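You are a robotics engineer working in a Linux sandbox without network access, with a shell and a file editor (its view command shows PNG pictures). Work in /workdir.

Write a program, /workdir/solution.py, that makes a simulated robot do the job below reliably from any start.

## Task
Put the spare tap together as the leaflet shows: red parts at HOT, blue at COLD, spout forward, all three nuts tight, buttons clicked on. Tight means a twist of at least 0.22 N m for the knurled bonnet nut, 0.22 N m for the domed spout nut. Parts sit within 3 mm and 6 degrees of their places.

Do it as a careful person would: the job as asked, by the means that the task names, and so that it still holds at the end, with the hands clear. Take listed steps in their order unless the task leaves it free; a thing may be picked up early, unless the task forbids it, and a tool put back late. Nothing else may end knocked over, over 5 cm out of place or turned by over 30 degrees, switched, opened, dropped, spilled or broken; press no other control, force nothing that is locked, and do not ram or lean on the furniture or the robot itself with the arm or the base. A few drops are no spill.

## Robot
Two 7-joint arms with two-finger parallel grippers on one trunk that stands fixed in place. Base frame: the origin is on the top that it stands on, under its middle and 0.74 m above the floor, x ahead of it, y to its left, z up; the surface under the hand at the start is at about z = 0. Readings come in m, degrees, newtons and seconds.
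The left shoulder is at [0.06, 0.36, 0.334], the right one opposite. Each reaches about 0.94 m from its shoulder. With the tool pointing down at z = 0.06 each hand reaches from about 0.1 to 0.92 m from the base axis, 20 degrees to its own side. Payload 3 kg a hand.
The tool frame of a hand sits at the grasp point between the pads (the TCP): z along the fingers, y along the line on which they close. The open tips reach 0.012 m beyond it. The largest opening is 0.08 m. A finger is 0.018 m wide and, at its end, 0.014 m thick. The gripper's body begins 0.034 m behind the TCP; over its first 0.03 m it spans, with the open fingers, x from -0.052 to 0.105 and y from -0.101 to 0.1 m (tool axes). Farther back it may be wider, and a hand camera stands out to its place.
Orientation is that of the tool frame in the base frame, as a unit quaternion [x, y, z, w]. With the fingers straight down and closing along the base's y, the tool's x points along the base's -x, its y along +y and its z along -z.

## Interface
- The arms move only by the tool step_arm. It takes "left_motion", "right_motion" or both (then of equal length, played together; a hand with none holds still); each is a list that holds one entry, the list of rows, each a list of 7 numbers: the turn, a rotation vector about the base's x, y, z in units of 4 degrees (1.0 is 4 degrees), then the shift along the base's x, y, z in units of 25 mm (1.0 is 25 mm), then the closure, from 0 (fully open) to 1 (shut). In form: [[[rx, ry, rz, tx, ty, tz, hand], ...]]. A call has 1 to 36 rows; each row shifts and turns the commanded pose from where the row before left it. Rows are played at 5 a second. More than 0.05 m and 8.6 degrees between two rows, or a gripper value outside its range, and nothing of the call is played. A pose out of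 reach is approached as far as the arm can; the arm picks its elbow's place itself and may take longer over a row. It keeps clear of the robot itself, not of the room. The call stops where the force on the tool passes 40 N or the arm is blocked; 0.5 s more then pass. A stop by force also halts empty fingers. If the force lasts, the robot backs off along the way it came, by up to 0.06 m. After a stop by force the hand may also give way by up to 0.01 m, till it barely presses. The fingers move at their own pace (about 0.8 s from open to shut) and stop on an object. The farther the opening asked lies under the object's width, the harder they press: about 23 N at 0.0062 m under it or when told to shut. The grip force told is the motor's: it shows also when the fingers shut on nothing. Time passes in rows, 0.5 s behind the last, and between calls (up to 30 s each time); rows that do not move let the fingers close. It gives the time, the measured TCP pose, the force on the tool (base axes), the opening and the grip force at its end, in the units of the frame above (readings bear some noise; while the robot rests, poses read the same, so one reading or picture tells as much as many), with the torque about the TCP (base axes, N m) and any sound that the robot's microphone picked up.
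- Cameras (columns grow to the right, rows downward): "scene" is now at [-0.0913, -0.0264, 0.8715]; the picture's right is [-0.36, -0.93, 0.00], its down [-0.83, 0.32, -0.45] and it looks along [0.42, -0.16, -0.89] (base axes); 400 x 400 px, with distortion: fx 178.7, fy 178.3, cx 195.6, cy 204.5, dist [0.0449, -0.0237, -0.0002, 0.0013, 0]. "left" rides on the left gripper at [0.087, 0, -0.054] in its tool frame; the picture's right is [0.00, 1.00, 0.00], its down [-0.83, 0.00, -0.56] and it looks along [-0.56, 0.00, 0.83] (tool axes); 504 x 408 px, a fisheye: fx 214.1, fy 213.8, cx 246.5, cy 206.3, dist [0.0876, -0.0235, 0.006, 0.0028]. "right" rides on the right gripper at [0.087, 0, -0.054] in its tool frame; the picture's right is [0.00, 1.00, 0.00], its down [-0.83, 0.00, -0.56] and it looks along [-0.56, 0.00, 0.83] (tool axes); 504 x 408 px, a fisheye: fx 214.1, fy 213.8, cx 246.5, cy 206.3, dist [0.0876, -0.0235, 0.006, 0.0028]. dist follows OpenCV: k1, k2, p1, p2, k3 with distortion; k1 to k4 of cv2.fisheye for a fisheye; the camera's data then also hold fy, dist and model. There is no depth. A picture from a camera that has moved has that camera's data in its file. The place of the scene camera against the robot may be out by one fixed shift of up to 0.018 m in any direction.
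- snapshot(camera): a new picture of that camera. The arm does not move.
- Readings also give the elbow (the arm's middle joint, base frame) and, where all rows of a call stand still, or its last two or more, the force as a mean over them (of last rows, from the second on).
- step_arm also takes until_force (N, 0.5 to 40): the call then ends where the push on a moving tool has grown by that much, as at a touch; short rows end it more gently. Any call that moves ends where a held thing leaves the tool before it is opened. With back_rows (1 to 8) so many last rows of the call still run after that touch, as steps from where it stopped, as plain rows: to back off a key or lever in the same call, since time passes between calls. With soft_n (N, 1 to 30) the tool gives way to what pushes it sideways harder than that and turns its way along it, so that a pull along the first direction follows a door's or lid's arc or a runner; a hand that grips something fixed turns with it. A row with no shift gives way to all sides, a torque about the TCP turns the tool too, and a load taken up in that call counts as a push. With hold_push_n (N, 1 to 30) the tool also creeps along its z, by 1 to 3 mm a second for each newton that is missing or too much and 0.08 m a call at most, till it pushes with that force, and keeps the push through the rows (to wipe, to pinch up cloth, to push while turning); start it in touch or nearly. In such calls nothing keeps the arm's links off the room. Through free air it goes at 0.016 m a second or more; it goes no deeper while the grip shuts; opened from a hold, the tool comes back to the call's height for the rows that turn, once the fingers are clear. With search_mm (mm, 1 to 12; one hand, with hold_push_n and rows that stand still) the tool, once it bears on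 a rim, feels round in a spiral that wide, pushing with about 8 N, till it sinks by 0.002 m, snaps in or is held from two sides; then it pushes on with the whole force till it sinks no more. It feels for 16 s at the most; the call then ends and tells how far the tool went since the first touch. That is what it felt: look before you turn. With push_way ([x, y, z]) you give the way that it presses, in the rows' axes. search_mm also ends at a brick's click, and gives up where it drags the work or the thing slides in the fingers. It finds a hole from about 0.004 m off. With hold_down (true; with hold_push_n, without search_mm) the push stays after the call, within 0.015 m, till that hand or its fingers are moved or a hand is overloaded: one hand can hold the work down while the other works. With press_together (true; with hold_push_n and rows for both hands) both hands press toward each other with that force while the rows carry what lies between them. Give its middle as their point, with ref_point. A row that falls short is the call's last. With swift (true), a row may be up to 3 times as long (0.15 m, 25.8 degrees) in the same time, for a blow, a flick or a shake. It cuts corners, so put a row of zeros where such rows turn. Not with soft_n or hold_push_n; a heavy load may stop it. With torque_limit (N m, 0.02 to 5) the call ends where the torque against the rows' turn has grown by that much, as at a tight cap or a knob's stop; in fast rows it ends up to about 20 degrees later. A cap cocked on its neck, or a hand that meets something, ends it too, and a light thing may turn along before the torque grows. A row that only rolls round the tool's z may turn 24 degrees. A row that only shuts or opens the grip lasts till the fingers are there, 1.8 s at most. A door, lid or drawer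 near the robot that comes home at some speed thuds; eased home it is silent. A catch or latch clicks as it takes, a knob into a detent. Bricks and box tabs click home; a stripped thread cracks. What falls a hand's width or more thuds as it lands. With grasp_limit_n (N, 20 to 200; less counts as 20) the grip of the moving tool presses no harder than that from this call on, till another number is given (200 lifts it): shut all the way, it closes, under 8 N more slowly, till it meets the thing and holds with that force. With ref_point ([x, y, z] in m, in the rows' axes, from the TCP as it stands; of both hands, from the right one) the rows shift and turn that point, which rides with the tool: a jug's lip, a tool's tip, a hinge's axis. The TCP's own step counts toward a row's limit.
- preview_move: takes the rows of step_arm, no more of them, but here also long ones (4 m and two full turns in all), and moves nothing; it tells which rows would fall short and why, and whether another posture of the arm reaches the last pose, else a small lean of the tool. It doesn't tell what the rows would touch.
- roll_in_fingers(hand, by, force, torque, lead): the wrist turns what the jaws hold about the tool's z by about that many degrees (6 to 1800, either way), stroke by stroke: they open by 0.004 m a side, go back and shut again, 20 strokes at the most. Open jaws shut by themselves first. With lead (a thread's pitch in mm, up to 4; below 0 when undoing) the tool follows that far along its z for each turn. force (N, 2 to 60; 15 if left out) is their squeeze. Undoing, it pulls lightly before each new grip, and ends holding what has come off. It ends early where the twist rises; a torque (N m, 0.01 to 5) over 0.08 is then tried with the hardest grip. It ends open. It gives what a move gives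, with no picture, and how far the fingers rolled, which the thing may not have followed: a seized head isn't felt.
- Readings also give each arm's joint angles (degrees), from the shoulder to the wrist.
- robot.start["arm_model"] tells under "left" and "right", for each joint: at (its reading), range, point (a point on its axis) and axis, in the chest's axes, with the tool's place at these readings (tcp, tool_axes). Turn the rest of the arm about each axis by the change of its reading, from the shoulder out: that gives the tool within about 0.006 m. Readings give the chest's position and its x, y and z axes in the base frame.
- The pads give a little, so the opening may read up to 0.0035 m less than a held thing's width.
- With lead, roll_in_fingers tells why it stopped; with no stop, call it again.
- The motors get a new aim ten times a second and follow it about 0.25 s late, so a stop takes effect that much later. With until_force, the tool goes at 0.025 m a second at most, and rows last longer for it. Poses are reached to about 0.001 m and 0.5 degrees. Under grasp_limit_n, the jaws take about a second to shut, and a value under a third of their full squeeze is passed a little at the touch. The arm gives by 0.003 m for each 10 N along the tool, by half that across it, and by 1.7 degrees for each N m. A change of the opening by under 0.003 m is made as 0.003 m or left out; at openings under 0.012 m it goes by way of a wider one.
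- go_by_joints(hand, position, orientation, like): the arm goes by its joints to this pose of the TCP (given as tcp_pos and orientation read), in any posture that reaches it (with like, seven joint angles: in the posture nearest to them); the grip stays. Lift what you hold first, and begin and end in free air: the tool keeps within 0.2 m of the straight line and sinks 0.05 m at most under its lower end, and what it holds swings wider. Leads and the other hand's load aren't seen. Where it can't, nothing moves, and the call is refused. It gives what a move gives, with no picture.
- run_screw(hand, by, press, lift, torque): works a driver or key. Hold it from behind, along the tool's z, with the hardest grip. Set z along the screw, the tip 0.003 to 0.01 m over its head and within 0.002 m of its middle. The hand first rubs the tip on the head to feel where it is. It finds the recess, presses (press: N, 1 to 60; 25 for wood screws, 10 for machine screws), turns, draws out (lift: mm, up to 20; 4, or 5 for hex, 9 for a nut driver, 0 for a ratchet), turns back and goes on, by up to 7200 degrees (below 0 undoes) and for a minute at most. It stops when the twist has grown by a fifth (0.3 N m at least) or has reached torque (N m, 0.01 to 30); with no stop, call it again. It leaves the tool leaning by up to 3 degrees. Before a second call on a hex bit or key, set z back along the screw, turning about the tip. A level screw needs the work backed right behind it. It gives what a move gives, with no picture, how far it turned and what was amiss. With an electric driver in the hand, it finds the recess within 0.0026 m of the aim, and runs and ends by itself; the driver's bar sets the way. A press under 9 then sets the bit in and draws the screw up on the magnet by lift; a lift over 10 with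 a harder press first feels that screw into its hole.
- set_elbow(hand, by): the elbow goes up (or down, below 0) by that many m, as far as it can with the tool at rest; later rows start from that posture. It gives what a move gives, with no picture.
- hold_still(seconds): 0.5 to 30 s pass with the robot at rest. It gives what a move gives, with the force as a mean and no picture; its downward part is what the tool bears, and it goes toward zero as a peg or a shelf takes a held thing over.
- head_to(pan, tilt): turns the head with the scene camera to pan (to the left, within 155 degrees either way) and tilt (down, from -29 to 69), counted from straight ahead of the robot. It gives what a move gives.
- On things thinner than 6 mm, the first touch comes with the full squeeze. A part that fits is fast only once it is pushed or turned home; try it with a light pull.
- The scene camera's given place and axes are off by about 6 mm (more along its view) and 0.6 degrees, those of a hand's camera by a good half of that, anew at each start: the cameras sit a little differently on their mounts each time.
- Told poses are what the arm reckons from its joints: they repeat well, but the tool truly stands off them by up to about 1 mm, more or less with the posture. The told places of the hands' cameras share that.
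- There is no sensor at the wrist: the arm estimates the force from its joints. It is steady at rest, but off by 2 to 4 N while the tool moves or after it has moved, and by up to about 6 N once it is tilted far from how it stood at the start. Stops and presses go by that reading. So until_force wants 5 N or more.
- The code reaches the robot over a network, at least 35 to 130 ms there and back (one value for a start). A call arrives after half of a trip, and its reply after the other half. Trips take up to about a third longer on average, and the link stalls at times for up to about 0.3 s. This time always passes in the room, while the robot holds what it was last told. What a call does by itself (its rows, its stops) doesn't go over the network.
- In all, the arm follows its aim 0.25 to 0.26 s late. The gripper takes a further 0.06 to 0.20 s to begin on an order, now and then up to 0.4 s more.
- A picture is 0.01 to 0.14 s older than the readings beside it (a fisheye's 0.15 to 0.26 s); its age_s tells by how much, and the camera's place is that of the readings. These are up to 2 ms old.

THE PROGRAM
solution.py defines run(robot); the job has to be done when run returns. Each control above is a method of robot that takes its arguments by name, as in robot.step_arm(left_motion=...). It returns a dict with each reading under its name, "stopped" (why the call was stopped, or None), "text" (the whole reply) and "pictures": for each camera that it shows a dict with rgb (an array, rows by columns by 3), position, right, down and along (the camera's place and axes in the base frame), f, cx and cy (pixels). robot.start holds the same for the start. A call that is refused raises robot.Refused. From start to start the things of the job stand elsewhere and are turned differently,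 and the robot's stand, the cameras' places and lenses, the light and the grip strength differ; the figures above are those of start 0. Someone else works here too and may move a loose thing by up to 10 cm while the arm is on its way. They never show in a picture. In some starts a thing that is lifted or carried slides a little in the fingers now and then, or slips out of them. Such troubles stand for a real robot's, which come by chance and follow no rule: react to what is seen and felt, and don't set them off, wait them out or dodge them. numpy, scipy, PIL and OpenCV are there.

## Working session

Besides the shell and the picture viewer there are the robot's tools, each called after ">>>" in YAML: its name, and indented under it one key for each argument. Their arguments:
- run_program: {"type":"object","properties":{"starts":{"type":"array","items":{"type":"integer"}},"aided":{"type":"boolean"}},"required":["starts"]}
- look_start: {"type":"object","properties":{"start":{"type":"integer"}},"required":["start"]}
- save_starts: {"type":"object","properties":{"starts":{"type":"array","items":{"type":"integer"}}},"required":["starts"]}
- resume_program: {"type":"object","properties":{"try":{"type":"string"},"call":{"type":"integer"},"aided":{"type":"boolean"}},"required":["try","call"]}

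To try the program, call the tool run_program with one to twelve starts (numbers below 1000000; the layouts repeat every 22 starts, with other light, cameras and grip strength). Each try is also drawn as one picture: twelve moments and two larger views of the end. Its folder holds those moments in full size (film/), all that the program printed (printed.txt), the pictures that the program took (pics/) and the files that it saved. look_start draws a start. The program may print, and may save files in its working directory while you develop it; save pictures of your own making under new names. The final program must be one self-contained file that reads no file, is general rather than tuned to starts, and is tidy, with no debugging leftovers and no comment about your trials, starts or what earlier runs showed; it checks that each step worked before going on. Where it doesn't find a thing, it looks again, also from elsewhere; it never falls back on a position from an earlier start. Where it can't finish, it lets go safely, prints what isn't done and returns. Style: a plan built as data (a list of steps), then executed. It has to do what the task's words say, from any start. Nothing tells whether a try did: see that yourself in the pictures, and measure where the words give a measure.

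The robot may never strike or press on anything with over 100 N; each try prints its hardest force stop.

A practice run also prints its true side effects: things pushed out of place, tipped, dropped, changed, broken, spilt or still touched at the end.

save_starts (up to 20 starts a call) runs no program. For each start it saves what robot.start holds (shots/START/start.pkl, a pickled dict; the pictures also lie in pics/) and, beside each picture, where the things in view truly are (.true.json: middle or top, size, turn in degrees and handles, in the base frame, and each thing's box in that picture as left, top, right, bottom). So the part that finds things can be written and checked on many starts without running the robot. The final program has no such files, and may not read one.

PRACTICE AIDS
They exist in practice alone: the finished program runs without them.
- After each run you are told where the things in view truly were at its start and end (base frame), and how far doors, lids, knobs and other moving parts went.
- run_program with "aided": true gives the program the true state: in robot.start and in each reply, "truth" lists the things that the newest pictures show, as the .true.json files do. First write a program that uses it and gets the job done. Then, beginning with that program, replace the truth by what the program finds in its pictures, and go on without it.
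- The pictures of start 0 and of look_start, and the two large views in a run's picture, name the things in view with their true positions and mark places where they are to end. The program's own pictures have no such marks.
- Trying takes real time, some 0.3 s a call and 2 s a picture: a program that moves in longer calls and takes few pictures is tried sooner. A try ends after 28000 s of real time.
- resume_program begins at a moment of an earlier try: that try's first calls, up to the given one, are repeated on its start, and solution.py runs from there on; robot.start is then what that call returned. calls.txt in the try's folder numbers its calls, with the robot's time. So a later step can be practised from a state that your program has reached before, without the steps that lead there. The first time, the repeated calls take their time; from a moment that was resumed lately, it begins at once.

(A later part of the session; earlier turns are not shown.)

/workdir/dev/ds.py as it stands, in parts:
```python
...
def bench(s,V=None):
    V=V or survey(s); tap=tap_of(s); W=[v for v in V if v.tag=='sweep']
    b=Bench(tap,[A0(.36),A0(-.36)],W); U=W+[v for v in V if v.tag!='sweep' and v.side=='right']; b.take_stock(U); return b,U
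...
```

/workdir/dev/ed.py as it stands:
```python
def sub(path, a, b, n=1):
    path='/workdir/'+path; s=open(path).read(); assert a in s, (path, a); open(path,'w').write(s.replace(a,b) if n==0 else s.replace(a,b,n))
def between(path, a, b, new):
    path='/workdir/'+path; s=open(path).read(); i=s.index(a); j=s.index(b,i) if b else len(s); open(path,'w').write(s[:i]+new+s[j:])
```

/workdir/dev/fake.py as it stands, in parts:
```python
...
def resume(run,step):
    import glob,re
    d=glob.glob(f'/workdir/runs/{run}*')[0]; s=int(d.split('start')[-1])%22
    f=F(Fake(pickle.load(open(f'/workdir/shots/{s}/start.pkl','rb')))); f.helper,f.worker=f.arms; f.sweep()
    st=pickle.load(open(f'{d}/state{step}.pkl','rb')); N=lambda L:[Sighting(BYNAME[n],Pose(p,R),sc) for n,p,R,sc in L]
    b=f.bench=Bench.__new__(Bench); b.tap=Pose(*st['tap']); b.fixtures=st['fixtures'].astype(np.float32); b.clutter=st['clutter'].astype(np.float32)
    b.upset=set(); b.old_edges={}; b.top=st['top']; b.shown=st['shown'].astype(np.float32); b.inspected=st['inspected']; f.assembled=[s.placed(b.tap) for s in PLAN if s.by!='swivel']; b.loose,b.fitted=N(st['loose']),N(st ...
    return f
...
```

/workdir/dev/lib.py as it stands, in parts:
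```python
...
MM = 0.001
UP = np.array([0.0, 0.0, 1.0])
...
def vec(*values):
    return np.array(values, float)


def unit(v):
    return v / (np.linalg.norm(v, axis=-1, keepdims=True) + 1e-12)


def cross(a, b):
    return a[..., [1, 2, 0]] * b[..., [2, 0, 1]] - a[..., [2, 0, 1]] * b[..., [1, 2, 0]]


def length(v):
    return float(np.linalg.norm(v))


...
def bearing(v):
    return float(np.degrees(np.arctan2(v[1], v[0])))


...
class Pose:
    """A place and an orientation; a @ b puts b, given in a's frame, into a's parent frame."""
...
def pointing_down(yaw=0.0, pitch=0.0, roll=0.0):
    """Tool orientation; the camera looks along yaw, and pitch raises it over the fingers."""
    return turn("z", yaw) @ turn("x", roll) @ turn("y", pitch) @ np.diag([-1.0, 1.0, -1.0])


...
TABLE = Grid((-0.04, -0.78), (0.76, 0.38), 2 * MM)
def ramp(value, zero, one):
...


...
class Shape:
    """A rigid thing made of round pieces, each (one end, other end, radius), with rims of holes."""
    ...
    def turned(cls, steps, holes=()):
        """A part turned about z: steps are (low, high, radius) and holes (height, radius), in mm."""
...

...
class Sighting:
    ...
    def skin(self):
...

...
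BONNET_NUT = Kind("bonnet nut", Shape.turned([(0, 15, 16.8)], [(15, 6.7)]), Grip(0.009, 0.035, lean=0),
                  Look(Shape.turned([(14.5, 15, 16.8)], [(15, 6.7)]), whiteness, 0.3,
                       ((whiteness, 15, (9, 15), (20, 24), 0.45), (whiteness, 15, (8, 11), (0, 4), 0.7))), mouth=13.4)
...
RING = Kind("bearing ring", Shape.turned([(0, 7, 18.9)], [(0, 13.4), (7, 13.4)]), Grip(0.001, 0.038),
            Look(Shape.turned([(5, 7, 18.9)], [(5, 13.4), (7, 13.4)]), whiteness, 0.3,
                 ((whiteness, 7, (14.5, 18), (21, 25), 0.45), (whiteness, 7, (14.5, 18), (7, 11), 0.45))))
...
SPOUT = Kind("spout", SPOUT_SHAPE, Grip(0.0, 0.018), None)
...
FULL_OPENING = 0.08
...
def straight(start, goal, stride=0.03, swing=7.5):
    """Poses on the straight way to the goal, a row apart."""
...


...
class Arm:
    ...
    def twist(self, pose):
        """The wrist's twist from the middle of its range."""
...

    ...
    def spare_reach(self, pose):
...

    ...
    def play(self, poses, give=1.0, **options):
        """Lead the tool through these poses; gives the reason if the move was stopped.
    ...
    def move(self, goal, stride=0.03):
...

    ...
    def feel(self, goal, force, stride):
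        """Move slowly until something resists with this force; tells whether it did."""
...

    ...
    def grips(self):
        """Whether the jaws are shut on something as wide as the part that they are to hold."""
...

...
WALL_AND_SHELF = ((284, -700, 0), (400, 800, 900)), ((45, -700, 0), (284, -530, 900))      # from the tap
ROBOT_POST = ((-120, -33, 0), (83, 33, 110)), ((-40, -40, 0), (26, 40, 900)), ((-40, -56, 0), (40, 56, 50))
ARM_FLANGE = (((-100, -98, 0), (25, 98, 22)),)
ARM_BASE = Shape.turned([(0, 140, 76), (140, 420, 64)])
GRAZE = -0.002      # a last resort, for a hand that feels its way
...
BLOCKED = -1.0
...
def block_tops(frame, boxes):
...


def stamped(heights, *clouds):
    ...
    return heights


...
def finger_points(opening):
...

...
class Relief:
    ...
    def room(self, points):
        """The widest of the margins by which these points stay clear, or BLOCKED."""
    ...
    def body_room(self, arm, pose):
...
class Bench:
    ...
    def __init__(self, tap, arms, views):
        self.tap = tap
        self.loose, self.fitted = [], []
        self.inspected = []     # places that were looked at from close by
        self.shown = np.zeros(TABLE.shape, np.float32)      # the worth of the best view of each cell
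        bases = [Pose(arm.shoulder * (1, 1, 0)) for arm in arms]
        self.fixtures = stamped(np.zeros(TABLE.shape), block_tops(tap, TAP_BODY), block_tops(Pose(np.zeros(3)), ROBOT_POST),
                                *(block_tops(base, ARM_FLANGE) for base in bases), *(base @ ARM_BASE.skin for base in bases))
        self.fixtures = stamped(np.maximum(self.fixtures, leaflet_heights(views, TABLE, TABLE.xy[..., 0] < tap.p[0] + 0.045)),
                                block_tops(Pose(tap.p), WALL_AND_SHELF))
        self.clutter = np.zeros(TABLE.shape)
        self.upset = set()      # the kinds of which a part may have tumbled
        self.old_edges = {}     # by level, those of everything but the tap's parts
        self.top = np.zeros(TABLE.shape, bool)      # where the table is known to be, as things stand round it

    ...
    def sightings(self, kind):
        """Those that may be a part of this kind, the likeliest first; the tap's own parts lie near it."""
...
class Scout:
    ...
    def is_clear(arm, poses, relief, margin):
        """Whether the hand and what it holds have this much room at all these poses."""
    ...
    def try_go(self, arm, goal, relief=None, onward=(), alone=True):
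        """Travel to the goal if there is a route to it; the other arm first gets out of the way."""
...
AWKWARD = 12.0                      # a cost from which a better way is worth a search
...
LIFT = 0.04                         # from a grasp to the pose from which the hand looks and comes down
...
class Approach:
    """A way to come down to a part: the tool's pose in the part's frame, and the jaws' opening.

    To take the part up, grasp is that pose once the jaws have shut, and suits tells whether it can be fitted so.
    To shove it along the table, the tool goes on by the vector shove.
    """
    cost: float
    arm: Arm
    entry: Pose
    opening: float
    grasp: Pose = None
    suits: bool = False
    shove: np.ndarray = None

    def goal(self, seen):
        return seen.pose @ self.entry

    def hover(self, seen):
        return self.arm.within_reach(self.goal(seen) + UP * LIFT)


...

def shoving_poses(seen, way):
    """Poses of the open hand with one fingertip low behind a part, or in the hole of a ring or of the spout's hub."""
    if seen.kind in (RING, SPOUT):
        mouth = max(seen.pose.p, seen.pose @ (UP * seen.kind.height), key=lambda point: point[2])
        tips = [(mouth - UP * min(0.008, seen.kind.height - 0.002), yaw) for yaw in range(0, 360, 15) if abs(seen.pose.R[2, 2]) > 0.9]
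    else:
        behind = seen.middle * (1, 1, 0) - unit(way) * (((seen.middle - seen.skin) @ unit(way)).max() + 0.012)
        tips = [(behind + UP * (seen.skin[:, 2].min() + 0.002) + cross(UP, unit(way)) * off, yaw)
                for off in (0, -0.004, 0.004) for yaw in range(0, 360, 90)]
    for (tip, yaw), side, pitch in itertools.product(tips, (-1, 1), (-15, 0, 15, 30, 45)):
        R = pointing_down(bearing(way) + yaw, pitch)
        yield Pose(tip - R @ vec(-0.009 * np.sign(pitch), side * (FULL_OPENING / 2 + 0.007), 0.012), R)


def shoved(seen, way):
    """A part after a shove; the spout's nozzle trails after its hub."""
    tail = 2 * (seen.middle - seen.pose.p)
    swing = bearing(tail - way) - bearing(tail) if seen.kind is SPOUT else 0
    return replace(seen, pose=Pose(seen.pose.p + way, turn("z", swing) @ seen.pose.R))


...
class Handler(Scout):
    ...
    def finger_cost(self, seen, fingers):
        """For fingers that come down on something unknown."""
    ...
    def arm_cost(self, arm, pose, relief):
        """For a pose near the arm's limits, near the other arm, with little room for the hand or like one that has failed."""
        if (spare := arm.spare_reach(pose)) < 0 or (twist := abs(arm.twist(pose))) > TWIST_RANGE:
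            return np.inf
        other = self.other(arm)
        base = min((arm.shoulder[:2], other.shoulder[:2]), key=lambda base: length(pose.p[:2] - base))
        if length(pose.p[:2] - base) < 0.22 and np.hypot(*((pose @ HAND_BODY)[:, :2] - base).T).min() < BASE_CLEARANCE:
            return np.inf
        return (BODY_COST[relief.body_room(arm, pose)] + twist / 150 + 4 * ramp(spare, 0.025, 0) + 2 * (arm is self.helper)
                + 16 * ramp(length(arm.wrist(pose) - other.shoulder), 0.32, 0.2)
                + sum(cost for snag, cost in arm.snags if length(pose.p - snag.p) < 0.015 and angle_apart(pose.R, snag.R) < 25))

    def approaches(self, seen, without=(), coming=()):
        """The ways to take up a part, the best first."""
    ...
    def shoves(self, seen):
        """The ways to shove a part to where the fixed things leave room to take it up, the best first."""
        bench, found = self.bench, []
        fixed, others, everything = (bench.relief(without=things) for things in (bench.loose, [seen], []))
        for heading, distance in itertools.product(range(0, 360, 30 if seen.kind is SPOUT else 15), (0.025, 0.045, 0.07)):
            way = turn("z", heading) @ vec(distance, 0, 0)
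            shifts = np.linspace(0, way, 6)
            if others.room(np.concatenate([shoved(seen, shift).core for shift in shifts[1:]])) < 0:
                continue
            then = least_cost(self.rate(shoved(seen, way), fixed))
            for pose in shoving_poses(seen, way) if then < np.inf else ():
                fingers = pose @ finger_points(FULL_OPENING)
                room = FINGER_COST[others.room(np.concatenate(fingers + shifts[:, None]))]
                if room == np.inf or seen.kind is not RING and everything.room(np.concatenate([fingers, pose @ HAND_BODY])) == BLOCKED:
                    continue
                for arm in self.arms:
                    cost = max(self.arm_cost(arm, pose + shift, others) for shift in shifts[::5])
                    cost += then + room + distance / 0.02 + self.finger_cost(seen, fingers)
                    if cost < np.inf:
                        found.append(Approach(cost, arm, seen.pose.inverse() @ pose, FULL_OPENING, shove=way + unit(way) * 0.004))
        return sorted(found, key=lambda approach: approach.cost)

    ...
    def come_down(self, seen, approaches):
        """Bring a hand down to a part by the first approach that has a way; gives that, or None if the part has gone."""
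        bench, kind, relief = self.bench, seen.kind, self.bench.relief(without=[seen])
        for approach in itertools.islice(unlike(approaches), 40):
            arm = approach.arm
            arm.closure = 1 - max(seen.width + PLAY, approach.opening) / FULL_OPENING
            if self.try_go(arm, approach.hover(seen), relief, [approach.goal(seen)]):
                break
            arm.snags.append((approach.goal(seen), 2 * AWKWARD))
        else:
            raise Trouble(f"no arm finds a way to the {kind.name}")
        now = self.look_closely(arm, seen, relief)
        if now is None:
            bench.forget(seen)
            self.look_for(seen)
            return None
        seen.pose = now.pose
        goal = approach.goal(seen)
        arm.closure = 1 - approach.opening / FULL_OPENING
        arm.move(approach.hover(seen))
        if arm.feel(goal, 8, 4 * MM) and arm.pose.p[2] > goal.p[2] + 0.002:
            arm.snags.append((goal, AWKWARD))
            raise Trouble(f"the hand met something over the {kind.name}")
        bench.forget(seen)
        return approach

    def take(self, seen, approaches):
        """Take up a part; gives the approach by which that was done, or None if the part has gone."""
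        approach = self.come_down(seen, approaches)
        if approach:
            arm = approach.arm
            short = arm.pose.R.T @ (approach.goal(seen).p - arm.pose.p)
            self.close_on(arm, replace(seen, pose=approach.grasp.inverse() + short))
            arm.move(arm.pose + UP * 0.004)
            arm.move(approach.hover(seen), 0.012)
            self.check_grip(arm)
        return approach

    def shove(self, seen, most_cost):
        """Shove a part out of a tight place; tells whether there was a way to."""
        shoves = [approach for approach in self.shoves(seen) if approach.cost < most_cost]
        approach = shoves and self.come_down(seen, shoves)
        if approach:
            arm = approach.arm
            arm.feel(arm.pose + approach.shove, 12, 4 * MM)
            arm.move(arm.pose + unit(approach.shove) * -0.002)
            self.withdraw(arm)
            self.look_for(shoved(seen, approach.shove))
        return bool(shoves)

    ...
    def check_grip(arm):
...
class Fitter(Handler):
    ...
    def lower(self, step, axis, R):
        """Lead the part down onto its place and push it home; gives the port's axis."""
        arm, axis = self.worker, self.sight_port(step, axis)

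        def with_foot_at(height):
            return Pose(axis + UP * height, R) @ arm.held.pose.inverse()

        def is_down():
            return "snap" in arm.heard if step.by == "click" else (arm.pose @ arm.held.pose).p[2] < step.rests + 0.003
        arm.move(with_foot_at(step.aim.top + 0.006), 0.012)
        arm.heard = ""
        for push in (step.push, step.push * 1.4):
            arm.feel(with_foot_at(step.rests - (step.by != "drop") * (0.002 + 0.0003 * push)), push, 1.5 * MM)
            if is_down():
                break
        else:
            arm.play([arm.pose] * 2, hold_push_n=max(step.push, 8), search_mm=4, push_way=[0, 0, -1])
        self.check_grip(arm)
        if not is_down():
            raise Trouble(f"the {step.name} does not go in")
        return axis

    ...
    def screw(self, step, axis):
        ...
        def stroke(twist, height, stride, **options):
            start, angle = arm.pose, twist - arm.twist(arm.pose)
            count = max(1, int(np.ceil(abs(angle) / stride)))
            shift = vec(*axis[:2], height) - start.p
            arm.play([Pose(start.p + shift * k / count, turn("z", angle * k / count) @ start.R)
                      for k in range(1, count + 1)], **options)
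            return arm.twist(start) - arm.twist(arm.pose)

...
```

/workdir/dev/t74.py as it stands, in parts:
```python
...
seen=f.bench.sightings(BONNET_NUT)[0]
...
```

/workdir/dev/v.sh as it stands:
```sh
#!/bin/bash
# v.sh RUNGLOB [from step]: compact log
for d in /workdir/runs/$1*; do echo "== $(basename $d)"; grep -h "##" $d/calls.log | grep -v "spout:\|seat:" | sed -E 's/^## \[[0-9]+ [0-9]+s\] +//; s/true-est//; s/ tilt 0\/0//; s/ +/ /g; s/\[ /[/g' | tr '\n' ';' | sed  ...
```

```bash
cd /workdir; grep -n "STEP 4" runs/046_start12/calls.log; awk '/STEP 4/{c++} c==1' runs/046_start12/calls.log | tail -8 | cut -c1-250; echo; dev/v.sh 046_start10 | sed 's/held [^;]*;//g' | cut -c1-900;  dev/v.sh 046_start11 | sed 's/held [^;]*;//g' | grep -v "^ *[2-8] " | cut -c1-1100
```

```text
278:## [268 386s] STEP 4 bonnet nut at HOT
343:## [330 488s] STEP 4 bonnet nut at HOT
323 480 screw r 1 rz0 dz0.0 c1.00 {'grasp_limit_n': 32} [439.2 -98.1  77.1] F [ 0.8 -2.2 -0.5] Tz-0.06 op32.8 gf29  
324 480 screw r 2 rz0 dz0.0 c1.00  [439.2 -98.1  77.1] F [ 0.7 -2.1 -0.5] Tz-0.07 op32.8 gf29  
325 482 screw r 23 rz-270 dz-1.1 c1.00 {'torque_limit': 0.35} [439.1 -98.   77. ] F [-1.7 -2.3 -0.4] Tz0.04 op32.8 gf29 ['stopped in row 3 (right hand): the torque grew by the amount'] 
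326 482 screw r 1 rz0 dz0.0 c0.39  [439.1 -98.   77. ] F [-0.9 -1.7 -0.5] Tz0.01 op48.4 gf0  
327 484 carry_out r 1 rz0 dz0.0 c0.44  [439.1 -98.   77. ] F [-0.9 -1.7 -0.5] Tz0.04 op44.5 gf0  
328 485  l 3 rz0 dz0.0 c0.00  [240.4 671.7 358.9] F [-1.6  0.6  0.8] Tz0.14 op80.0 gf0  
329 486  r 3 rz0 dz0.0 c0.44  [439.1 -98.   77. ] F [-0.8 -1.8 -0.5] Tz0.04 op44.5 gf0  
330 488  r 6 rz0 dz50.0 c0.44  [439.2 -98.4 127. ] F [-0.4 -1.1 -1.6] Tz-0.13 op44.5 gf0  

== 046_start10
tap [440.1 -200.1 0. ] 0.02 [array([0. , 0.2, 2.3, 0.9, 3.3, 6.8]), array([-1.2, 2.2, 1.1, -9.6, 2.3, -5.1])];scan [341. 355.4 5.3];scan [247.7 221.2 5.3];scan [427.7 272.1 5.3];scan [337.8 -339.7 17.3];scan [640. -462. 0.];scan [520.2 -493.7 5.3];scan [640. -14. 0.];scan [52. 44. 0.];close spout [268.6 -300.4] right lean20 0.77 moved [-0. 0.6] [0.4 -0.8 -1.6] tilt 108/108 yaw -97.0/83;c13 unsuited;passed left station 124.0 roll 123;passed right station 39.0 roll -7;scan [344. -572. 22.3];set aside spout [266.6 -572.2 2.1];scan [337.7 -339.5 18.7];close bearing ring [222.7 -298.8] right lean30 0.98 moved [-0.8 0.4] [1.1 -0.6 0. ];c10 ;set aside bearing ring [344. -652. 0.];
 0 rubber seat at HOT;close rubber seat [445. -6.9] right lean10 0.90 moved [-0.5 -0.2] [0.5 0.2 0. ];port [-0.4 -0.3];foot 0.0 [1.5 1.1 1.5] ;done [0.3 0.4 0. ];
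 1 rubber seat at COLD;close rubber seat [291. -323.6] right lean20 0.90 moved [-0.3 -0.4] [0.3 -0. 0. ];port [-0.6 0.4];foot 0.0 [1.4 0.9 1.4] ;done [0.5 -0.3 0. ];
 2 red cartridge at HOT;close red cartridge [291. -215.2] right lean20 0.95 moved [0.6 0.9] [-0.6 -0.7 0. ];port [0.2 0.1];foot 0.3 [3.9 2.3 1.2] ;done [-0.3 -0.1 0. ];
 3 blue cartridge at COLD;close blue cartridge [309.8 167.9] right lean0 0.95 moved [0.1 -0.4] [1.1 0.5 0. ];port [-0.3 0.6];foot 0.5 [0.6 1.6 0.5] ;done [0.1 -0.5 0. ];
 4 bonnet nut at HOT;close bonnet nut [59.3 -123.9] left lean15 0.93 moved [-0.8 0.5] [0.5 -0.7 0. ];c12 unsuited;set aside bonnet nut [168. 68. 0.];close bonnet nut [168. 68.] right lean0 0.97 moved [1. -1.6] [0. 0.6 0. ];port [0. 0.];foot 0.4 [0.7 1. 0.6] ;turned 1113;done [-0.1 0.1 0. ];
 5 bonnet nut at COLD;close bonnet nut [271.7 80.3] right lean0 0.93 moved [-0. -0.6] [0.4 0.3 0. ];port [0. 0.];foot 1.3 [-0.9 0.8 -0.2] ;turned 1145;done [-0.2 0.1 0. ];
 6 knob at HOT;close knob [214.5 -216. ] right lean30 0.83 moved [0.1 0.2] [0.4 -0.2 0. ];port [0. 0.];foot -0.3 [1.8 1.4 1.3] ;done [-0.1 0.1 -0. ];
 7 knob at COLD;close knob [326.9 -52.8] right lean0 0.75 moved [-0.4 -0.8] [-0.5 1.6 0. ];port [0. 0.];foot 0.3 [-1.1 3.4 4.4] ;done [-0.2 0.1 -0. ];
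 8 red button at HOT;close red button [331.9 -148.2] right lean0 0.87 moved [-1.1 -0.2] [1.2 0.3 0. ];port [0. 0.];foot -0.3 [-2.9 0.2 3.1] heard: snap;done [-0.1 0.1 0. ];
 9 blue button at COLD;close blue button [341.5 -277.3] right lean0 0.80 moved [0.1 0.4] [0.5 -0.1 0. ];port [0. 0.];foot -1.6 [0.1 1.1 2.8] heard: snap;done [-0.2 0.1 0. ];
 10 diverter on the post;close diverter [470. 107.6] right lean0 0.82 moved [-0.7 0.3] [0.7 0.1 0. ];port [-0.4 0. ];foot 0.8 [1.1 0. 0.8] ;done [0.3 0.1 0. ];
 11 bearing ring on the post;close bearing ring [195.2 -377. ] right lean45 0.95 moved [-1. -0.1] [0.8 0.1 0. ];c27 unsuited;set aside bearing ring [328.2 -43.4 0. ];close bearing ring [328.2 -43.4] right lean0 None;scan [328.2 -43.4 3.5];close bearing ring [348.6 -101.5] right lean15 0.95 moved [-0. 1.1] [0.4 -0.5 0. ];port [0.5 0.2];foot 0.0 [-1.8 3.5 0.8] ;done [-0.6 -0.1 -0. ];
 12 spout on the post;close spout [266.6 -572.2] right lean11 0.84 moved [0.1 1. ] [0.3 -1.1 0.8] tilt 11/10 yaw 90.0/90;foot -1.8 [1.9 0.1 -1.1];
 13 spout facing forward;spout z58.3 [-0.2 1.7 -1.9] tilt 3/2 yaw -88.0/-86;
 14 bearing ring on the post;close bearing ring [344. -652.] right lean0 0.97 moved [1.3 -0.1] [-0.3 0.1 0. ];port [0.3 0.1];foot 1.8 [0.5 2.1 1.4] ;done [-0.5 -0.1 1. ] tilt 3/0;
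 15 domed nut on the post;close domed nut [361.6 56.2] right lean0 0.83 moved [-0. 0.2] [0.4 0.6 -0. ];port [0.1 -0.6];foot -0.2 [1.2 1. 0.8] ;
 15 domed nut on the post;turned 1147;done [-0.2 0.7 0. ];
 16 spout facing forward;spout z57.9 [-0.3 -0.8 0.1] tilt 0/2 yaw -90.0/-90;end;

== 046_start11
tap [439.5 -399.2 0. ] 0.14 [array([0.9, 0.9, 3. , 6.4, 2.9, -1.5]), array([-1.8, 2. , -6.3, 3.4, 7.4, 4.6])];scan [341.5 -373.6 15. ];scan [269.9 -495.4 4.6];scan [249. -547.6 17.6];scan [638. -628. 0.];scan [638. -698. 0.];scan [638. -36. 0.];close spout [327.3 -539.5] right lean10 1.03 moved [-0.3 -0. ] [1.4 -0.7 0.4] tilt 168/168 yaw 96.0/-83;c10 unsuited;passed left station 125.0 roll -78;passed right station 39.0 roll 22;scan [376. -60. 22.7];set aside spout [296.7 -60.6 3.4];scan [248.8 -547.6 18.2];
 0 rubber seat at HOT;close rubber seat [304.3 -247.6] right lean10 None;scan [304.3 -247.6 5.3];close rubber seat [432.5 -147.2] right lean0 0.90 moved [0.4 -0.2] [1.1 0.4 0. ];port [0.4 -1. ];foot 0.4 [0.9 0. 2.6] ;done [1.4 1.3 0. ];
 1 rubber seat at COLD;close rubber seat [315.3 -344.3] right lean10 0.90 moved [-0.1 0.5] [0.7 -0.2 0. ];TROUBLE the hand met something over the rubber seat @ carry_out>fetch>take>come_down;
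 1 rubber seat at COLD;close rubber seat [315.3 -343.8] left lean30 0.90 moved [1.2 -0.5] [-0.5 0.3 0. ];c16 unsuited;set aside rubber seat [344. -188.5 0. ];close rubber seat [344. -188.5] right lean0 0.90 moved [-0.7 0.9] [-0.3 -0.5 0. ];port [0.3 -1.2];foot -0.4 [-0.1 0.5 0.9] ;done [-0. 0.4 0. ];
 9 blue button at COLD;close blue button [295.1 -553.7] right lean0 0.71 moved [-0.5 -0.4] [1.5 0. 0. ];port [0. 0.];foot 0.1 [1. -1. 2.7] heard: snap;done [1.3 -0.8 0. ];
 10 diverter on the post;close diverter [389.6 -225.4] right lean0 0.84 moved [0.3 -0.2] [1.2 0.6 0. ];port [-0.3 -0.8];foot 0.0 [0.7 0.6 1. ] ;done [0.9 -0. 0. ];
 11 bearing ring on the post;close bearing ring [189.7 -463.4] right lean30 0.96 moved [0.2 1. ] [0.1 -0.6 0. ];port [-0.2 -0.4];foot 0.0 [1.3 0.2 1.1] ;done [0.8 0.7 -0. ];
 12 spout on the post;close spout [296.7 -60.6] right lean12 0.89 moved [-0.4 -0.9] [0.2 1.4 1.6] tilt 11/11 yaw 90.0/90;foot -0.0 [1.4 0.5 -0.7];
 13 spout facing forward;spout z59.2 [1.5 -1.1 -2. ] tilt 2/2 yaw -126.0/235;swing 38.4;spout z59.8 [-0.1 0.5 -1.5] tilt 3/2 yaw -89.0/-89;swing 2.1;spout z58.9 [-0.5 0.4 -0.8] tilt 3/2 yaw -87.0/-87;
 14 bearing ring on the post;close bearing ring [363.6 -511.4] right lean22 0.83 moved [2.1 0.7] [-1.7 -1.3 0. ];TROUBLE the hand met something over the bearing ring @ carry_out>fetch>take>come_down;
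 14 bearing ring on the post;close bearing ring [365.7 -510.7] right lean45 0.97 moved [-1.5 -0.9] [-0.3 -0.4 0. ];c3 SHOVE unsuited;scan [343.8 -532.1 3.5];close bearing ring [346.5 -526. ] right lean0 0.96 moved [-0.3 -0.9] [-0.2 -0.1 0. ];port [0.8 -0.8];foot 1.3 [0.6 -1.1 3. ] ;done [0.7 0. 1. ] tilt 3/0;
 15 domed nut on the post;close domed nut [425.3 13. ] right lean0 0.85 moved [0.8 0.4] [-0.2 -0.4 -0. ];port [-0.2 0.1];foot 0.5 [0.7 -1.4 0.6] ;turned 1113;done [0.8 -0.9 0. ];
 16 spout facing forward;spout z59.6 [1.2 2.3 1.6] tilt 0/2 yaw -89.0/-87;end;
```

```bash
cd /workdir; awk '/STEP 4/{c++} c==1' runs/046_start12/calls.log | grep screw | cut -c1-170 | tail -18; grep -B3 -A3 "passed its limit\|force on the tool" runs/046_start10/calls.log | cut -c1-230 | head -20;  awk '/STEP 15/{c++} c==1' runs/046_start10/calls.log | tail -7 | cut -c1-170
```

```text
309 450 screw r 13 rz270 dz0.2 c0.39  [439.1 -98.4  75.7] F [ 0.3 -1.5 -0.4] Tz-0.05 op48.8 gf0  
310 451 screw r 1 rz0 dz0.0 c0.39  [439.1 -98.4  75.6] F [ 0.5 -0.8  0.1] Tz-0.02 op48.8 gf0  
311 452 screw r 1 rz0 dz0.0 c1.00 {'grasp_limit_n': 32} [439.  -98.1  75.7] F [-0.5 -1.6  0.4] Tz-0.02 op33.5 gf29  
312 453 screw r 2 rz0 dz0.0 c1.00  [439.  -98.1  75.7] F [-0.4 -1.7  0.3] Tz-0.02 op33.5 gf29  
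313 460 screw r 23 rz-269 dz-1.1 c1.00 {'torque_limit': 0.35} [440.  -98.3  75. ] F [ 2.7 -0.8  0.1] Tz0.05 op33.5 gf29  
314 461 screw r 1 rz0 dz0.0 c0.39  [440.  -98.3  75. ] F [-1.1 -1.2  0.6] Tz0.02 op48.8 gf0  
315 464 screw r 13 rz270 dz0.4 c0.39  [438.9 -98.3  75.9] F [ 0.3 -1.5  0.2] Tz0.17 op48.8 gf0  
316 465 screw r 1 rz0 dz0.0 c0.39  [438.9 -98.3  76. ] F [ 0.7 -1.3  0.3] Tz0.17 op48.8 gf0  
317 466 screw r 1 rz0 dz0.0 c1.00 {'grasp_limit_n': 32} [439.  -98.3  76. ] F [ 0.7 -1.4  0.4] Tz0.17 op33.5 gf29  
318 468 screw r 2 rz0 dz0.0 c1.00  [439.  -98.3  76. ] F [ 0.6 -1.4  0.3] Tz0.20 op33.5 gf29  
319 473 screw r 23 rz-270 dz-1.1 c1.00 {'torque_limit': 0.35} [440.2 -98.6  74.9] F [ 3.9 -1.5 -0.4] Tz0.11 op33.5 gf29  
320 474 screw r 1 rz0 dz0.0 c0.39  [440.1 -98.6  74.9] F [-0.3 -1.9 -0.5] Tz0.03 op48.8 gf0  
321 477 screw r 13 rz270 dz1.1 c0.39  [438.9 -97.6  77.3] F [ 0.2 -2.5  0.6] Tz-0.09 op48.8 gf0  
322 478 screw r 1 rz0 dz0.0 c0.39  [438.8 -97.7  77.1] F [ 0.6 -1.8 -0.4] Tz-0.07 op48.8 gf0  
323 480 screw r 1 rz0 dz0.0 c1.00 {'grasp_limit_n': 32} [439.2 -98.1  77.1] F [ 0.8 -2.2 -0.5] Tz-0.06 op32.8 gf29  
324 480 screw r 2 rz0 dz0.0 c1.00  [439.2 -98.1  77.1] F [ 0.7 -2.1 -0.5] Tz-0.07 op32.8 gf29  
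325 482 screw r 23 rz-270 dz-1.1 c1.00 {'torque_limit': 0.35} [439.1 -98.   77. ] F [-1.7 -2.3 -0.4] Tz0.04 op32.8 gf29 ['stopped in row 3 (right hand): the torque grew b
326 482 screw r 1 rz0 dz0.0 c0.39  [439.1 -98.   77. ] F [-0.9 -1.7 -0.5] Tz0.01 op48.4 gf0  
263 447 set_aside r 36 rz-128 dz-92.7 c1.00  [ 413.6 -525.4  206.1] F [1.6 3.9 0.2] Tz-0.30 op17.4 gf44  
264 452 set_aside r 14 rz-33 dz-143.9 c1.00  [ 323.4 -571.8   63.2] F [1.4 2.2 0.3] Tz-0.11 op17.4 gf44  
265 454 set_aside r 9 rz0 dz-34.0 c1.00 {'until_force': 6} [ 323.6 -571.3   29. ] F [1.5 2.4 0.9] Tz0.08 op17.4 gf44  
266 456 set_aside r 7 rz0 dz-8.0 c1.00 {'until_force': 6} [ 323.8 -571.7   24. ] F [-0.5  3.4  3.7] Tz-0.06 op17.4 gf44 ['stopped in row 7 (right hand): the force on the tool changed'] 
267 458 set_aside r 1 rz0 dz0.0 c0.65  [ 322.6 -571.5   22.9] F [ 2.2  3.  -1. ] Tz-0.05 op28.3 gf0  
268 459 set_aside r 3 rz0 dz40.0 c0.65  [ 322.7 -571.2   62.9] F [-0.1  3.3  0.8] Tz-0.02 op28.3 gf0  
## [268 459s]   scan [ 344.  -572.    22.3]
--
## [312 539s]    held true-est [ 1.4  0.4 -0. ] tilt 0/0 op36.2
314 546 set_aside r 30 rz30 dz-0.0 c1.00  [ 345.3 -651.2   56.4] F [2.6 1.6 0.4] Tz-0.16 op36.2 gf44  
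315 548 set_aside r 9 rz0 dz-34.0 c1.00 {'until_force': 6} [ 345.1 -651.6   22.3] F [ 1.6  1.4 -0.5] Tz-0.03 op36.2 gf44  
316 551 set_aside r 7 rz0 dz-8.0 c1.00 {'until_force': 6} [ 345.8 -651.7   16.2] F [ 2.4  1.  -0.3] Tz-0.16 op36.2 gf44 ['stopped in row 7 (right hand): the force on the tool changed'] 
317 552 set_aside r 1 rz0 dz0.0 c0.40  [ 345.7 -651.7   16.2] F [ 2.4  0.9 -0.6] Tz-0.16 op48.1 gf0  
318 553 set_aside r 3 rz0 dz40.0 c0.40  [ 344.7 -651.1   55.6] F [ 3.1  0.6 -0.6] Tz-0.34 op48.1 gf0  
## [318 553s]   set aside bearing ring [ 344. -652.    0.]
--
## [347 586s]    held true-est [-0.1  0.1  0.6] tilt 0/0 op14.3
## [347 586s]   port [-0.4 -0.3]
348 588 lower r 3 rz-0 dz-22.0 c1.00  [439.3 -98.9  86.3] F [3.3 1.  1.4] Tz-0.09 op14.3 gf17  
349 590 lower r 11 rz0 dz-15.2 c1.00 {'until_force': 6.0} [439.7 -98.3  75.4] F [1.5 1.1 1.5] Tz-0.07 op14.3 gf18 ['stopped in row 11 (right hand): the force on the tool change'] 
1035 1575 screw r 2 rz0 dz0.0 c1.00  [ 440.1 -200.1  116.2] F [1.  4.2 1.5] Tz-0.21 op37.2 gf26  
1036 1576 screw r 23 rz-270 dz-1.1 c1.00 {'torque_limit': 0.35} [ 439.3 -200.   116.2] F [1.8 2.1 1.7] Tz-0.24 op36.4 gf23 ['stopped in row 3 (right hand): the torque gre
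1037 1577 screw r 1 rz0 dz0.0 c0.35  [ 439.3 -200.   116.3] F [2. 1. 1.] Tz-0.13 op52.5 gf0  
1038 1578 carry_out r 1 rz0 dz0.0 c0.40  [ 439.3 -200.   116.2] F [1.9 1.1 0.9] Tz-0.14 op48.4 gf0  
1039 1579  l 3 rz0 dz0.0 c0.40  [240.9 671.7 359.3] F [-0.8  1.4 -1.2] Tz-0.12 op48.4 gf0  
1040 1580  r 3 rz0 dz0.0 c0.40  [ 439.3 -200.   116.2] F [2.  0.9 0.9] Tz-0.14 op48.4 gf0  
1041 1582  r 6 rz0 dz50.0 c0.40  [ 438.7 -200.1  166.8] F [ 0.9  1.2 -0.2] Tz-0.18 op48.4 gf0  
```

```bash
cd /workdir; grep "stopped" runs/046_start10/calls.log | grep -v "tool change\|torque gre" | cut -c1-260; grep -n -i "passed\|limit" runs/046_start10/calls.txt | grep -v "grasp_limit\|torque_limit" | head; grep -B8 -A3 "TROUBLE" runs/046_start11/calls.log | cut -c1-200 | head -30
```

```text
451 706 lower r 2 rz0 dz0.0 c1.00 {'hold_push_n': 8, 'search_mm': 4, 'push_way': [0, 0, -1]} [ 439.8 -301.6  102.5] F [0.6 1.6 0.5] Tz-0.02 op7.9 gf44 ['stopped in row 2 (right hand): it sank and bears again, or i'] 
775 1191 lower r 2 rz0 dz0.0 c1.00 {'hold_push_n': 16, 'search_mm': 4, 'push_way': [0, 0, -1]} [ 438.9 -302.2  114.4] F [0.1 1.1 2.8] Tz-0.12 op16.6 gf44 ['heard: snap', 'stopped in row 2 (right hand): the force on the tool passed '] 
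292 464 look_closely r 1 rz0 dz0.0 c0.66  [ 381.7 -382.9   79.6] F [ 0.9  0.6 -1. ] Tz0.07 op27.3 gf0  
293 snapshot {'camera': 'right'} []
294 467 look_closely r 4 rz0 dz-20.0 c0.66  [ 340.6 -343.6   59.5] F [0.4 0.6 0.9] Tz0.01 op27.3 gf0  
295 467 look_closely r 1 rz0 dz0.0 c0.66  [ 340.4 -343.1   59.5] F [0.9 0.5 1.1] Tz0.01 op27.3 gf0  
296 snapshot {'camera': 'right'} []
## [296 467s]   close rubber seat [ 315.3 -344.3] right lean10 0.90 moved [-0.1  0.5] true-est [ 0.7 -0.2  0. ] tilt 0/0
297 469 come_down r 2 rz0 dz0.0 c0.66  [ 340.4 -343.1   59.5] F [0.9 0.5 1. ] Tz0.01 op27.3 gf0  
298 470 come_down r 12 rz0 dz-40.0 c0.66 {'until_force': 8} [ 331.6 -343.    45.7] F [0.7 0.2 0.1] Tz0.05 op27.0 gf0 ['stopped in row 6 (right hand): the force on the tool changed'] 
## [298 470s] TROUBLE the hand met something over the rubber seat @ carry_out>fetch>take>come_down
299 472  l 3 rz0 dz0.0 c0.40  [239.7 672.4 360.6] F [ 2.4 -0.7 -0.6] Tz0.14 op48.4 gf0  
300 473  r 3 rz0 dz0.0 c0.66  [ 331.8 -343.1   45.7] F [0.3 0.2 0.3] Tz0.07 op27.3 gf0  
301 475  r 6 rz0 dz50.0 c0.66  [ 346.  -342.2   95.5] F [ 0.2  0.6 -1.6] Tz0.04 op27.3 gf0  
--
917 1353 look_closely r 1 rz0 dz0.0 c0.40  [ 450.9 -461.   136.4] F [ 0.5 -1.1  0.3] Tz0.19 op48.1 gf0  
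918 snapshot {'camera': 'right'} []
919 1355 look_closely r 8 rz0 dz-80.0 c0.40  [ 360.6 -513.3   56. ] F [ 0.4 -0.9  1.6] Tz0.26 op48.1 gf0  
920 1356 look_closely r 1 rz0 dz0.0 c0.40  [ 360.5 -513.3   56. ] F [ 0.5 -0.9  1.7] Tz0.25 op48.1 gf0  
921 snapshot {'camera': 'right'} []
## [921 1356s]   close bearing ring [ 363.6 -511.4] right lean22 0.83 moved [2.1 0.7] true-est [-1.7 -1.3  0. ] tilt 0/0
922 1357 come_down r 2 rz-0 dz-0.7 c0.48  [ 362.9 -513.    56. ] F [0.9 0.  1. ] Tz0.28 op42.0 gf0  
923 1359 come_down r 10 rz0 dz-40.0 c0.48 {'until_force': 8} [ 363.5 -512.6   39.1] F [ 2.2 -0.6  2.1] Tz0.20 op42.0 gf0 ['stopped in row 6 (right hand): the force on the tool changed'] 
## [923 1359s] TROUBLE the hand met something over the bearing ring @ carry_out>fetch>take>come_down
924 1360  l 3 rz0 dz0.0 c0.66  [240.1 672.1 360.1] F [ 1.  -2.6  0.6] Tz0.17 op27.3 gf0  
925 1362  r 3 rz0 dz0.0 c0.48  [ 363.4 -512.5   39.1] F [ 2.5 -1.1  2. ] Tz0.20 op42.0 gf0  
926 1363  r 6 rz0 dz50.0 c0.48  [ 367.2 -515.2   88.8] F [ 2.6  0.1 -1.2] Tz0.20 op42.0 gf0  
```

```bash
cd /workdir; PYTHONPATH=dev python - <<'E'
from ed import *
H='src/j_handle.py'
sub(H,'''    To shove it along the table, the tool goes on by the vector shove.
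''','''    To shove it along the table, the tool goes on by the vector shove, and may bear on it with so many newtons.
''')
sub(H,'''    shove: np.ndarray = None
''','''    shove: np.ndarray = None
    bears: float = 0.0
''')
between(H,'def shoving_poses(','def shoved(','''def shoving_poses(seen, way):
    """Poses of the open hand for a shove, each with the force that it bears down with.

    One fingertip is in the hole of a ring or of the spout's hub, low behind a part, or on top of a squat one.
    """
    top, ahead = max(seen.pose.p, seen.pose @ (UP * seen.kind.height), key=lambda point: point[2]), unit(way)
    stands = abs(seen.pose.R[2, 2]) > 0.9
    if seen.kind in (RING, SPOUT):
        tips = [(top - UP * min(0.008, seen.kind.height - 0.002), yaw, 0) for yaw in range(0, 360, 15) if stands]
    else:
        behind = seen.middle * (1, 1, 0) - ahead * (((seen.middle - seen.skin) @ ahead).max() + 0.012) + UP * seen.skin[:, 2].min()
        tips = [(behind + UP * 0.002 + cross(UP, ahead) * off, yaw, 0) for off in (0, -0.004, 0.004) for yaw in range(0, 360, 90)]
        tips += [(top + UP * MM, yaw, 6) for yaw in range(0, 360, 15) if stands and seen.kind.height < 2 * seen.kind.radius]
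    for (tip, yaw, bears), side, pitch in itertools.product(tips, (-1, 1), (-15, 0, 15, 30, 45)):
        R = pointing_down(bearing(way) + yaw, pitch)
        yield Pose(tip - R @ vec(-0.009 * np.sign(pitch), side * (FULL_OPENING / 2 + 0.007), 0.012), R), bears


''')
sub(H,'''            for pose in shoving_poses(seen, way) if then < np.inf else ():''','''            for pose, bears in shoving_poses(seen, way) if then < np.inf else ():''')
sub(H,'''                    cost += then + room + distance / 0.02 + self.finger_cost(seen, fingers)
''','''                    cost += then + room + bears + distance / 0.02 + self.finger_cost(seen, fingers)
''')
sub(H,'shove=way + unit(way) * 0.004))','shove=way + unit(way) * 0.004, bears=bears))')
sub(H,'''            arm.feel(arm.pose + approach.shove, 12, 4 * MM)
            arm.move(arm.pose + unit(approach.shove) * -0.002)
''','''            arm.snags.append((arm.pose, AWKWARD))
            if approach.bears:
                arm.play([arm.pose] * 8 + straight(arm.pose, arm.pose + approach.shove, 3 * MM),
                         hold_push_n=approach.bears, push_way=[0, 0, -1])
            else:
                arm.feel(arm.pose + approach.shove, 12, 4 * MM)
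                arm.move(arm.pose + unit(approach.shove) * -0.002)
''')
sub(H,'''+ 4 * ramp(spare, 0.025, 0) + 2 * (arm is self.helper)
''','''+ 4 * ramp(spare, 0.025, 0) + 2 * (arm is self.helper)
                + 4 * ramp(arm.spare_reach(pose + UP * LIFT), 0.012, 0)
''')
sub(H,'''        bench, kind, relief = self.bench, seen.kind, self.bench.relief(without=[seen])
''','''        bench, kind = self.bench, seen.kind
        relief, everything = bench.relief(without=[seen]), bench.relief()
''')
sub(H,'''            if self.try_go(arm, approach.hover(seen), relief, [approach.goal(seen)]):
                break
            arm.snags.append((approach.goal(seen), 2 * AWKWARD))
''','''            hover, goal = approach.hover(seen), approach.goal(seen)
            slant = [pose for pose in straight(hover, goal, 0.006) if length((pose.p - goal.p)[:2]) > 0.003]
            if self.is_clear(arm, slant, everything, GRAZE) and self.try_go(arm, hover, relief, [goal]):
                break
            arm.snags.append((goal, 2 * AWKWARD))
''')
K='src/k_fit.py'
between(K,'''        for push in (step.push, step.push * 1.4):''','''        self.check_grip(arm)
        if not is_down():''','''        for attempt, push in enumerate(step.push * vec(1, 1.4, 1.4)):
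            if attempt == 2:
                arm.play([arm.pose] * 2, hold_push_n=8, search_mm=4, push_way=[0, 0, -1])
            if not is_down():
                arm.feel(with_foot_at(step.rests - (step.by != "drop") * (0.002 + 0.0003 * push)), push, 1.5 * MM)
            if is_down() or not arm.grips():
                break
''')
sub(K,'''            count = max(1, int(np.ceil(abs(angle) / stride)))
            shift = vec(*axis[:2], height) - start.p
''','''            shift = vec(*axis[:2], height) - start.p
            count = int(max(abs(angle) / stride, length(shift) / MM)) + 1
''')
E
dev/build.sh dev/lib.py; cd dev; time python t74.py; cat res.sh r3.py
```

```text
[('bonnet nut', array([ 54.46, -53.16,   0.  ]), 0.9314052818357482)]
3 [('left', 57, array([-0.32,  0.69, -0.64])), ('left', 59, array([-0.32,  0.69, -0.64])), ('left', 67, array([-0.32,  0.69, -0.64]))]
128 [('left', 50, array([ 0.07, -0.02,  0.  ]), array([-0.5 ,  0.5 , -0.71])), ('left', 51, array([ 0.07, -0.02,  0.  ]), array([-0.5 ,  0.5 , -0.71])), ('left', 53, array([ 0.06, -0.04,  0.  ]), array([-0.5 ,  0.5 , -0.71])), ('left', 53, array([ 0.07, -0.02,  0.  ]), array([-0.35,  0.61, -0.71])), ('left', 53, array([0.07, 0.  , 0.  ]), array([-0.5 ,  0.5 , -0.71]))]
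56.51169226438107 True 69.76845907989494 0.19097899131493867
#!/bin/bash
# res.sh RUN STEP [runner]: build a resuming solution with the state embedded
cd /workdir; python - "$@" <<'P'
import sys,pickle,zlib,base64,glob,os
d=glob.glob(f'/workdir/runs/{sys.argv[1]}*')[0]; raw=open(f'{d}/state{sys.argv[2]}.pkl','rb').read()
open('/tmp/st.py','w').write(f"\nimport base64\nSTATE='state{sys.argv[2]}.pkl'\nopen(STATE,'wb').write(zlib.decompress(base64.b64decode({base64.b64encode(zlib.compress(raw))!r})))\n")
print(os.path.basename(d),'call',pickle.loads(raw)['n'])
P
dev/build.sh solution.py dev/log.py /tmp/st.py ${3:-dev/r3.py}

def run(robot):
    global SPY
    SPY = Spy(robot); f = Fitter(SPY)
    restore(f, STATE); first = int(STATE.split('state')[-1][:-4])
    try:
        for step in PLAN[first:globals().get('LAST', 99)]:
            if not f.insist(f.carry_out, step): break
        f.insist(f.stand_down); say('finished', quiet=False)
    except Exception:
        say(SPY.step, brief(), quiet=False)
real	0m8.272s
user	0m8.261s
sys	0m0.120s
```

```bash
cd /workdir; PYTHONPATH=dev python - <<'E'
from ed import *
B='src/h_bench.py'
sub(B,', ((-40, -56, 0), (40, 56, 50))\n','\nROBOT_FOOT = Shape.turned([(0, 50, 57)])\n')
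sub(B,'''block_tops(Pose(np.zeros(3)), ROBOT_POST),
                                *(block''','''block_tops(Pose(np.zeros(3)), ROBOT_POST),
                                ROBOT_FOOT.skin, *(block''')
sub('src/j_handle.py','tips += [(top + UP * MM, yaw, 6)','tips += [(top + UP * MM + ahead * seen.kind.radius / 2, yaw, 6)')
E
dev/build.sh dev/lib.py; cd dev; cat > t74.py <<'E'
from fake import *
f=resume('046_start12',5); b=f.bench
near=(np.abs(TABLE.xy[...,0])<.045)&(np.abs(TABLE.xy[...,1])<.06)&(np.abs(b.fixtures-.05)<.002); b.fixtures[near]=0; b.fixtures=stamped(b.fixtures,ROBOT_FOOT.skin)
seen=f.bench.sightings(BONNET_NUT)[0]
A=f.approaches(seen); print(len(A),[(a.arm.side,round(a.cost),a.goal(seen).R[:,2]) for a in A[:5]])
S=f.shoves(seen); print(len(S),[(a.arm.side,round(a.cost),a.bears,a.shove,a.goal(seen).R[:,2],a.goal(seen).R[:,1]) for a in S[:3]+[a for a in S if a.arm is f.worker][:3]])
others=b.relief(without=[seen]); way=vec(.07,-.02,0)
for pose,bears in shoving_poses(seen,way):
    r=others.room(pose@finger_points(.08)); br=others.body_room(f.worker,pose)
    if r>BLOCKED and br>BLOCKED: print(bears,pose.R[:,2],pose.R[:,1],pose.p,r,br,round(f.worker.twist(pose)),round(f.worker.spare_reach(pose),3),round(f.worker.spare_reach(pose+way),3),f.arm_cost(f.worker,pose,others))
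E
time python t74.py | cut -c1-700 | head -30
```

```text
44 [('left', 34, array([-0.26,  0.72, -0.64])), ('left', 38, array([-0.26,  0.72, -0.64])), ('left', 40, array([-0.2 ,  0.74, -0.64])), ('left', 41, array([-0.26,  0.72, -0.64])), ('left', 43, array([-0.2 ,  0.74, -0.64]))]
256 [('left', 27, 6, array([ 0.07, -0.02,  0.  ]), array([ 0.  ,  0.5 , -0.87]), array([ 1., -0.,  0.])), ('left', 28, 6, array([ 0.06, -0.04,  0.  ]), array([ 0.  ,  0.5 , -0.87]), array([ 1., -0.,  0.])), ('left', 28, 6, array([ 0.07, -0.02,  0.  ]), array([-0.5 ,  0.5 , -0.71]), array([0.71, 0.71, 0.  ]))]
6 [ 0.01  0.5  -0.87] [ 1.   -0.02  0.  ] [ 0.11 -0.05  0.03] 0.005 -0.002 143 -0.003 -0.002 inf
6 [-0.12  0.49 -0.87] [0.97 0.24 0.  ] [ 0.11 -0.04  0.03] 0.005 -0.002 158 0.006 0.008 inf
6 [-0.34  0.62 -0.71] [0.87 0.49 0.  ] [ 0.1  -0.03  0.03] 0.005 0.002 172 0.033 0.032 inf
6 [-0.49  0.51 -0.71] [0.72 0.7  0.  ] [ 0.1  -0.02  0.03] 0.005 0.002 -175 0.041 0.047 inf
6 [-0.61  0.36 -0.71] [0.51 0.86 0.  ] [ 0.09 -0.02  0.03] 0.005 0.002 -161 0.057 0.07 inf
6 [-0.61  0.36 -0.71] [0.51 0.86 0.  ] [ 0.04 -0.1   0.03] 0.005 0.0 -170 -0.011 -0.008 inf
real	0m10.336s
user	0m10.434s
sys	0m0.068s
```

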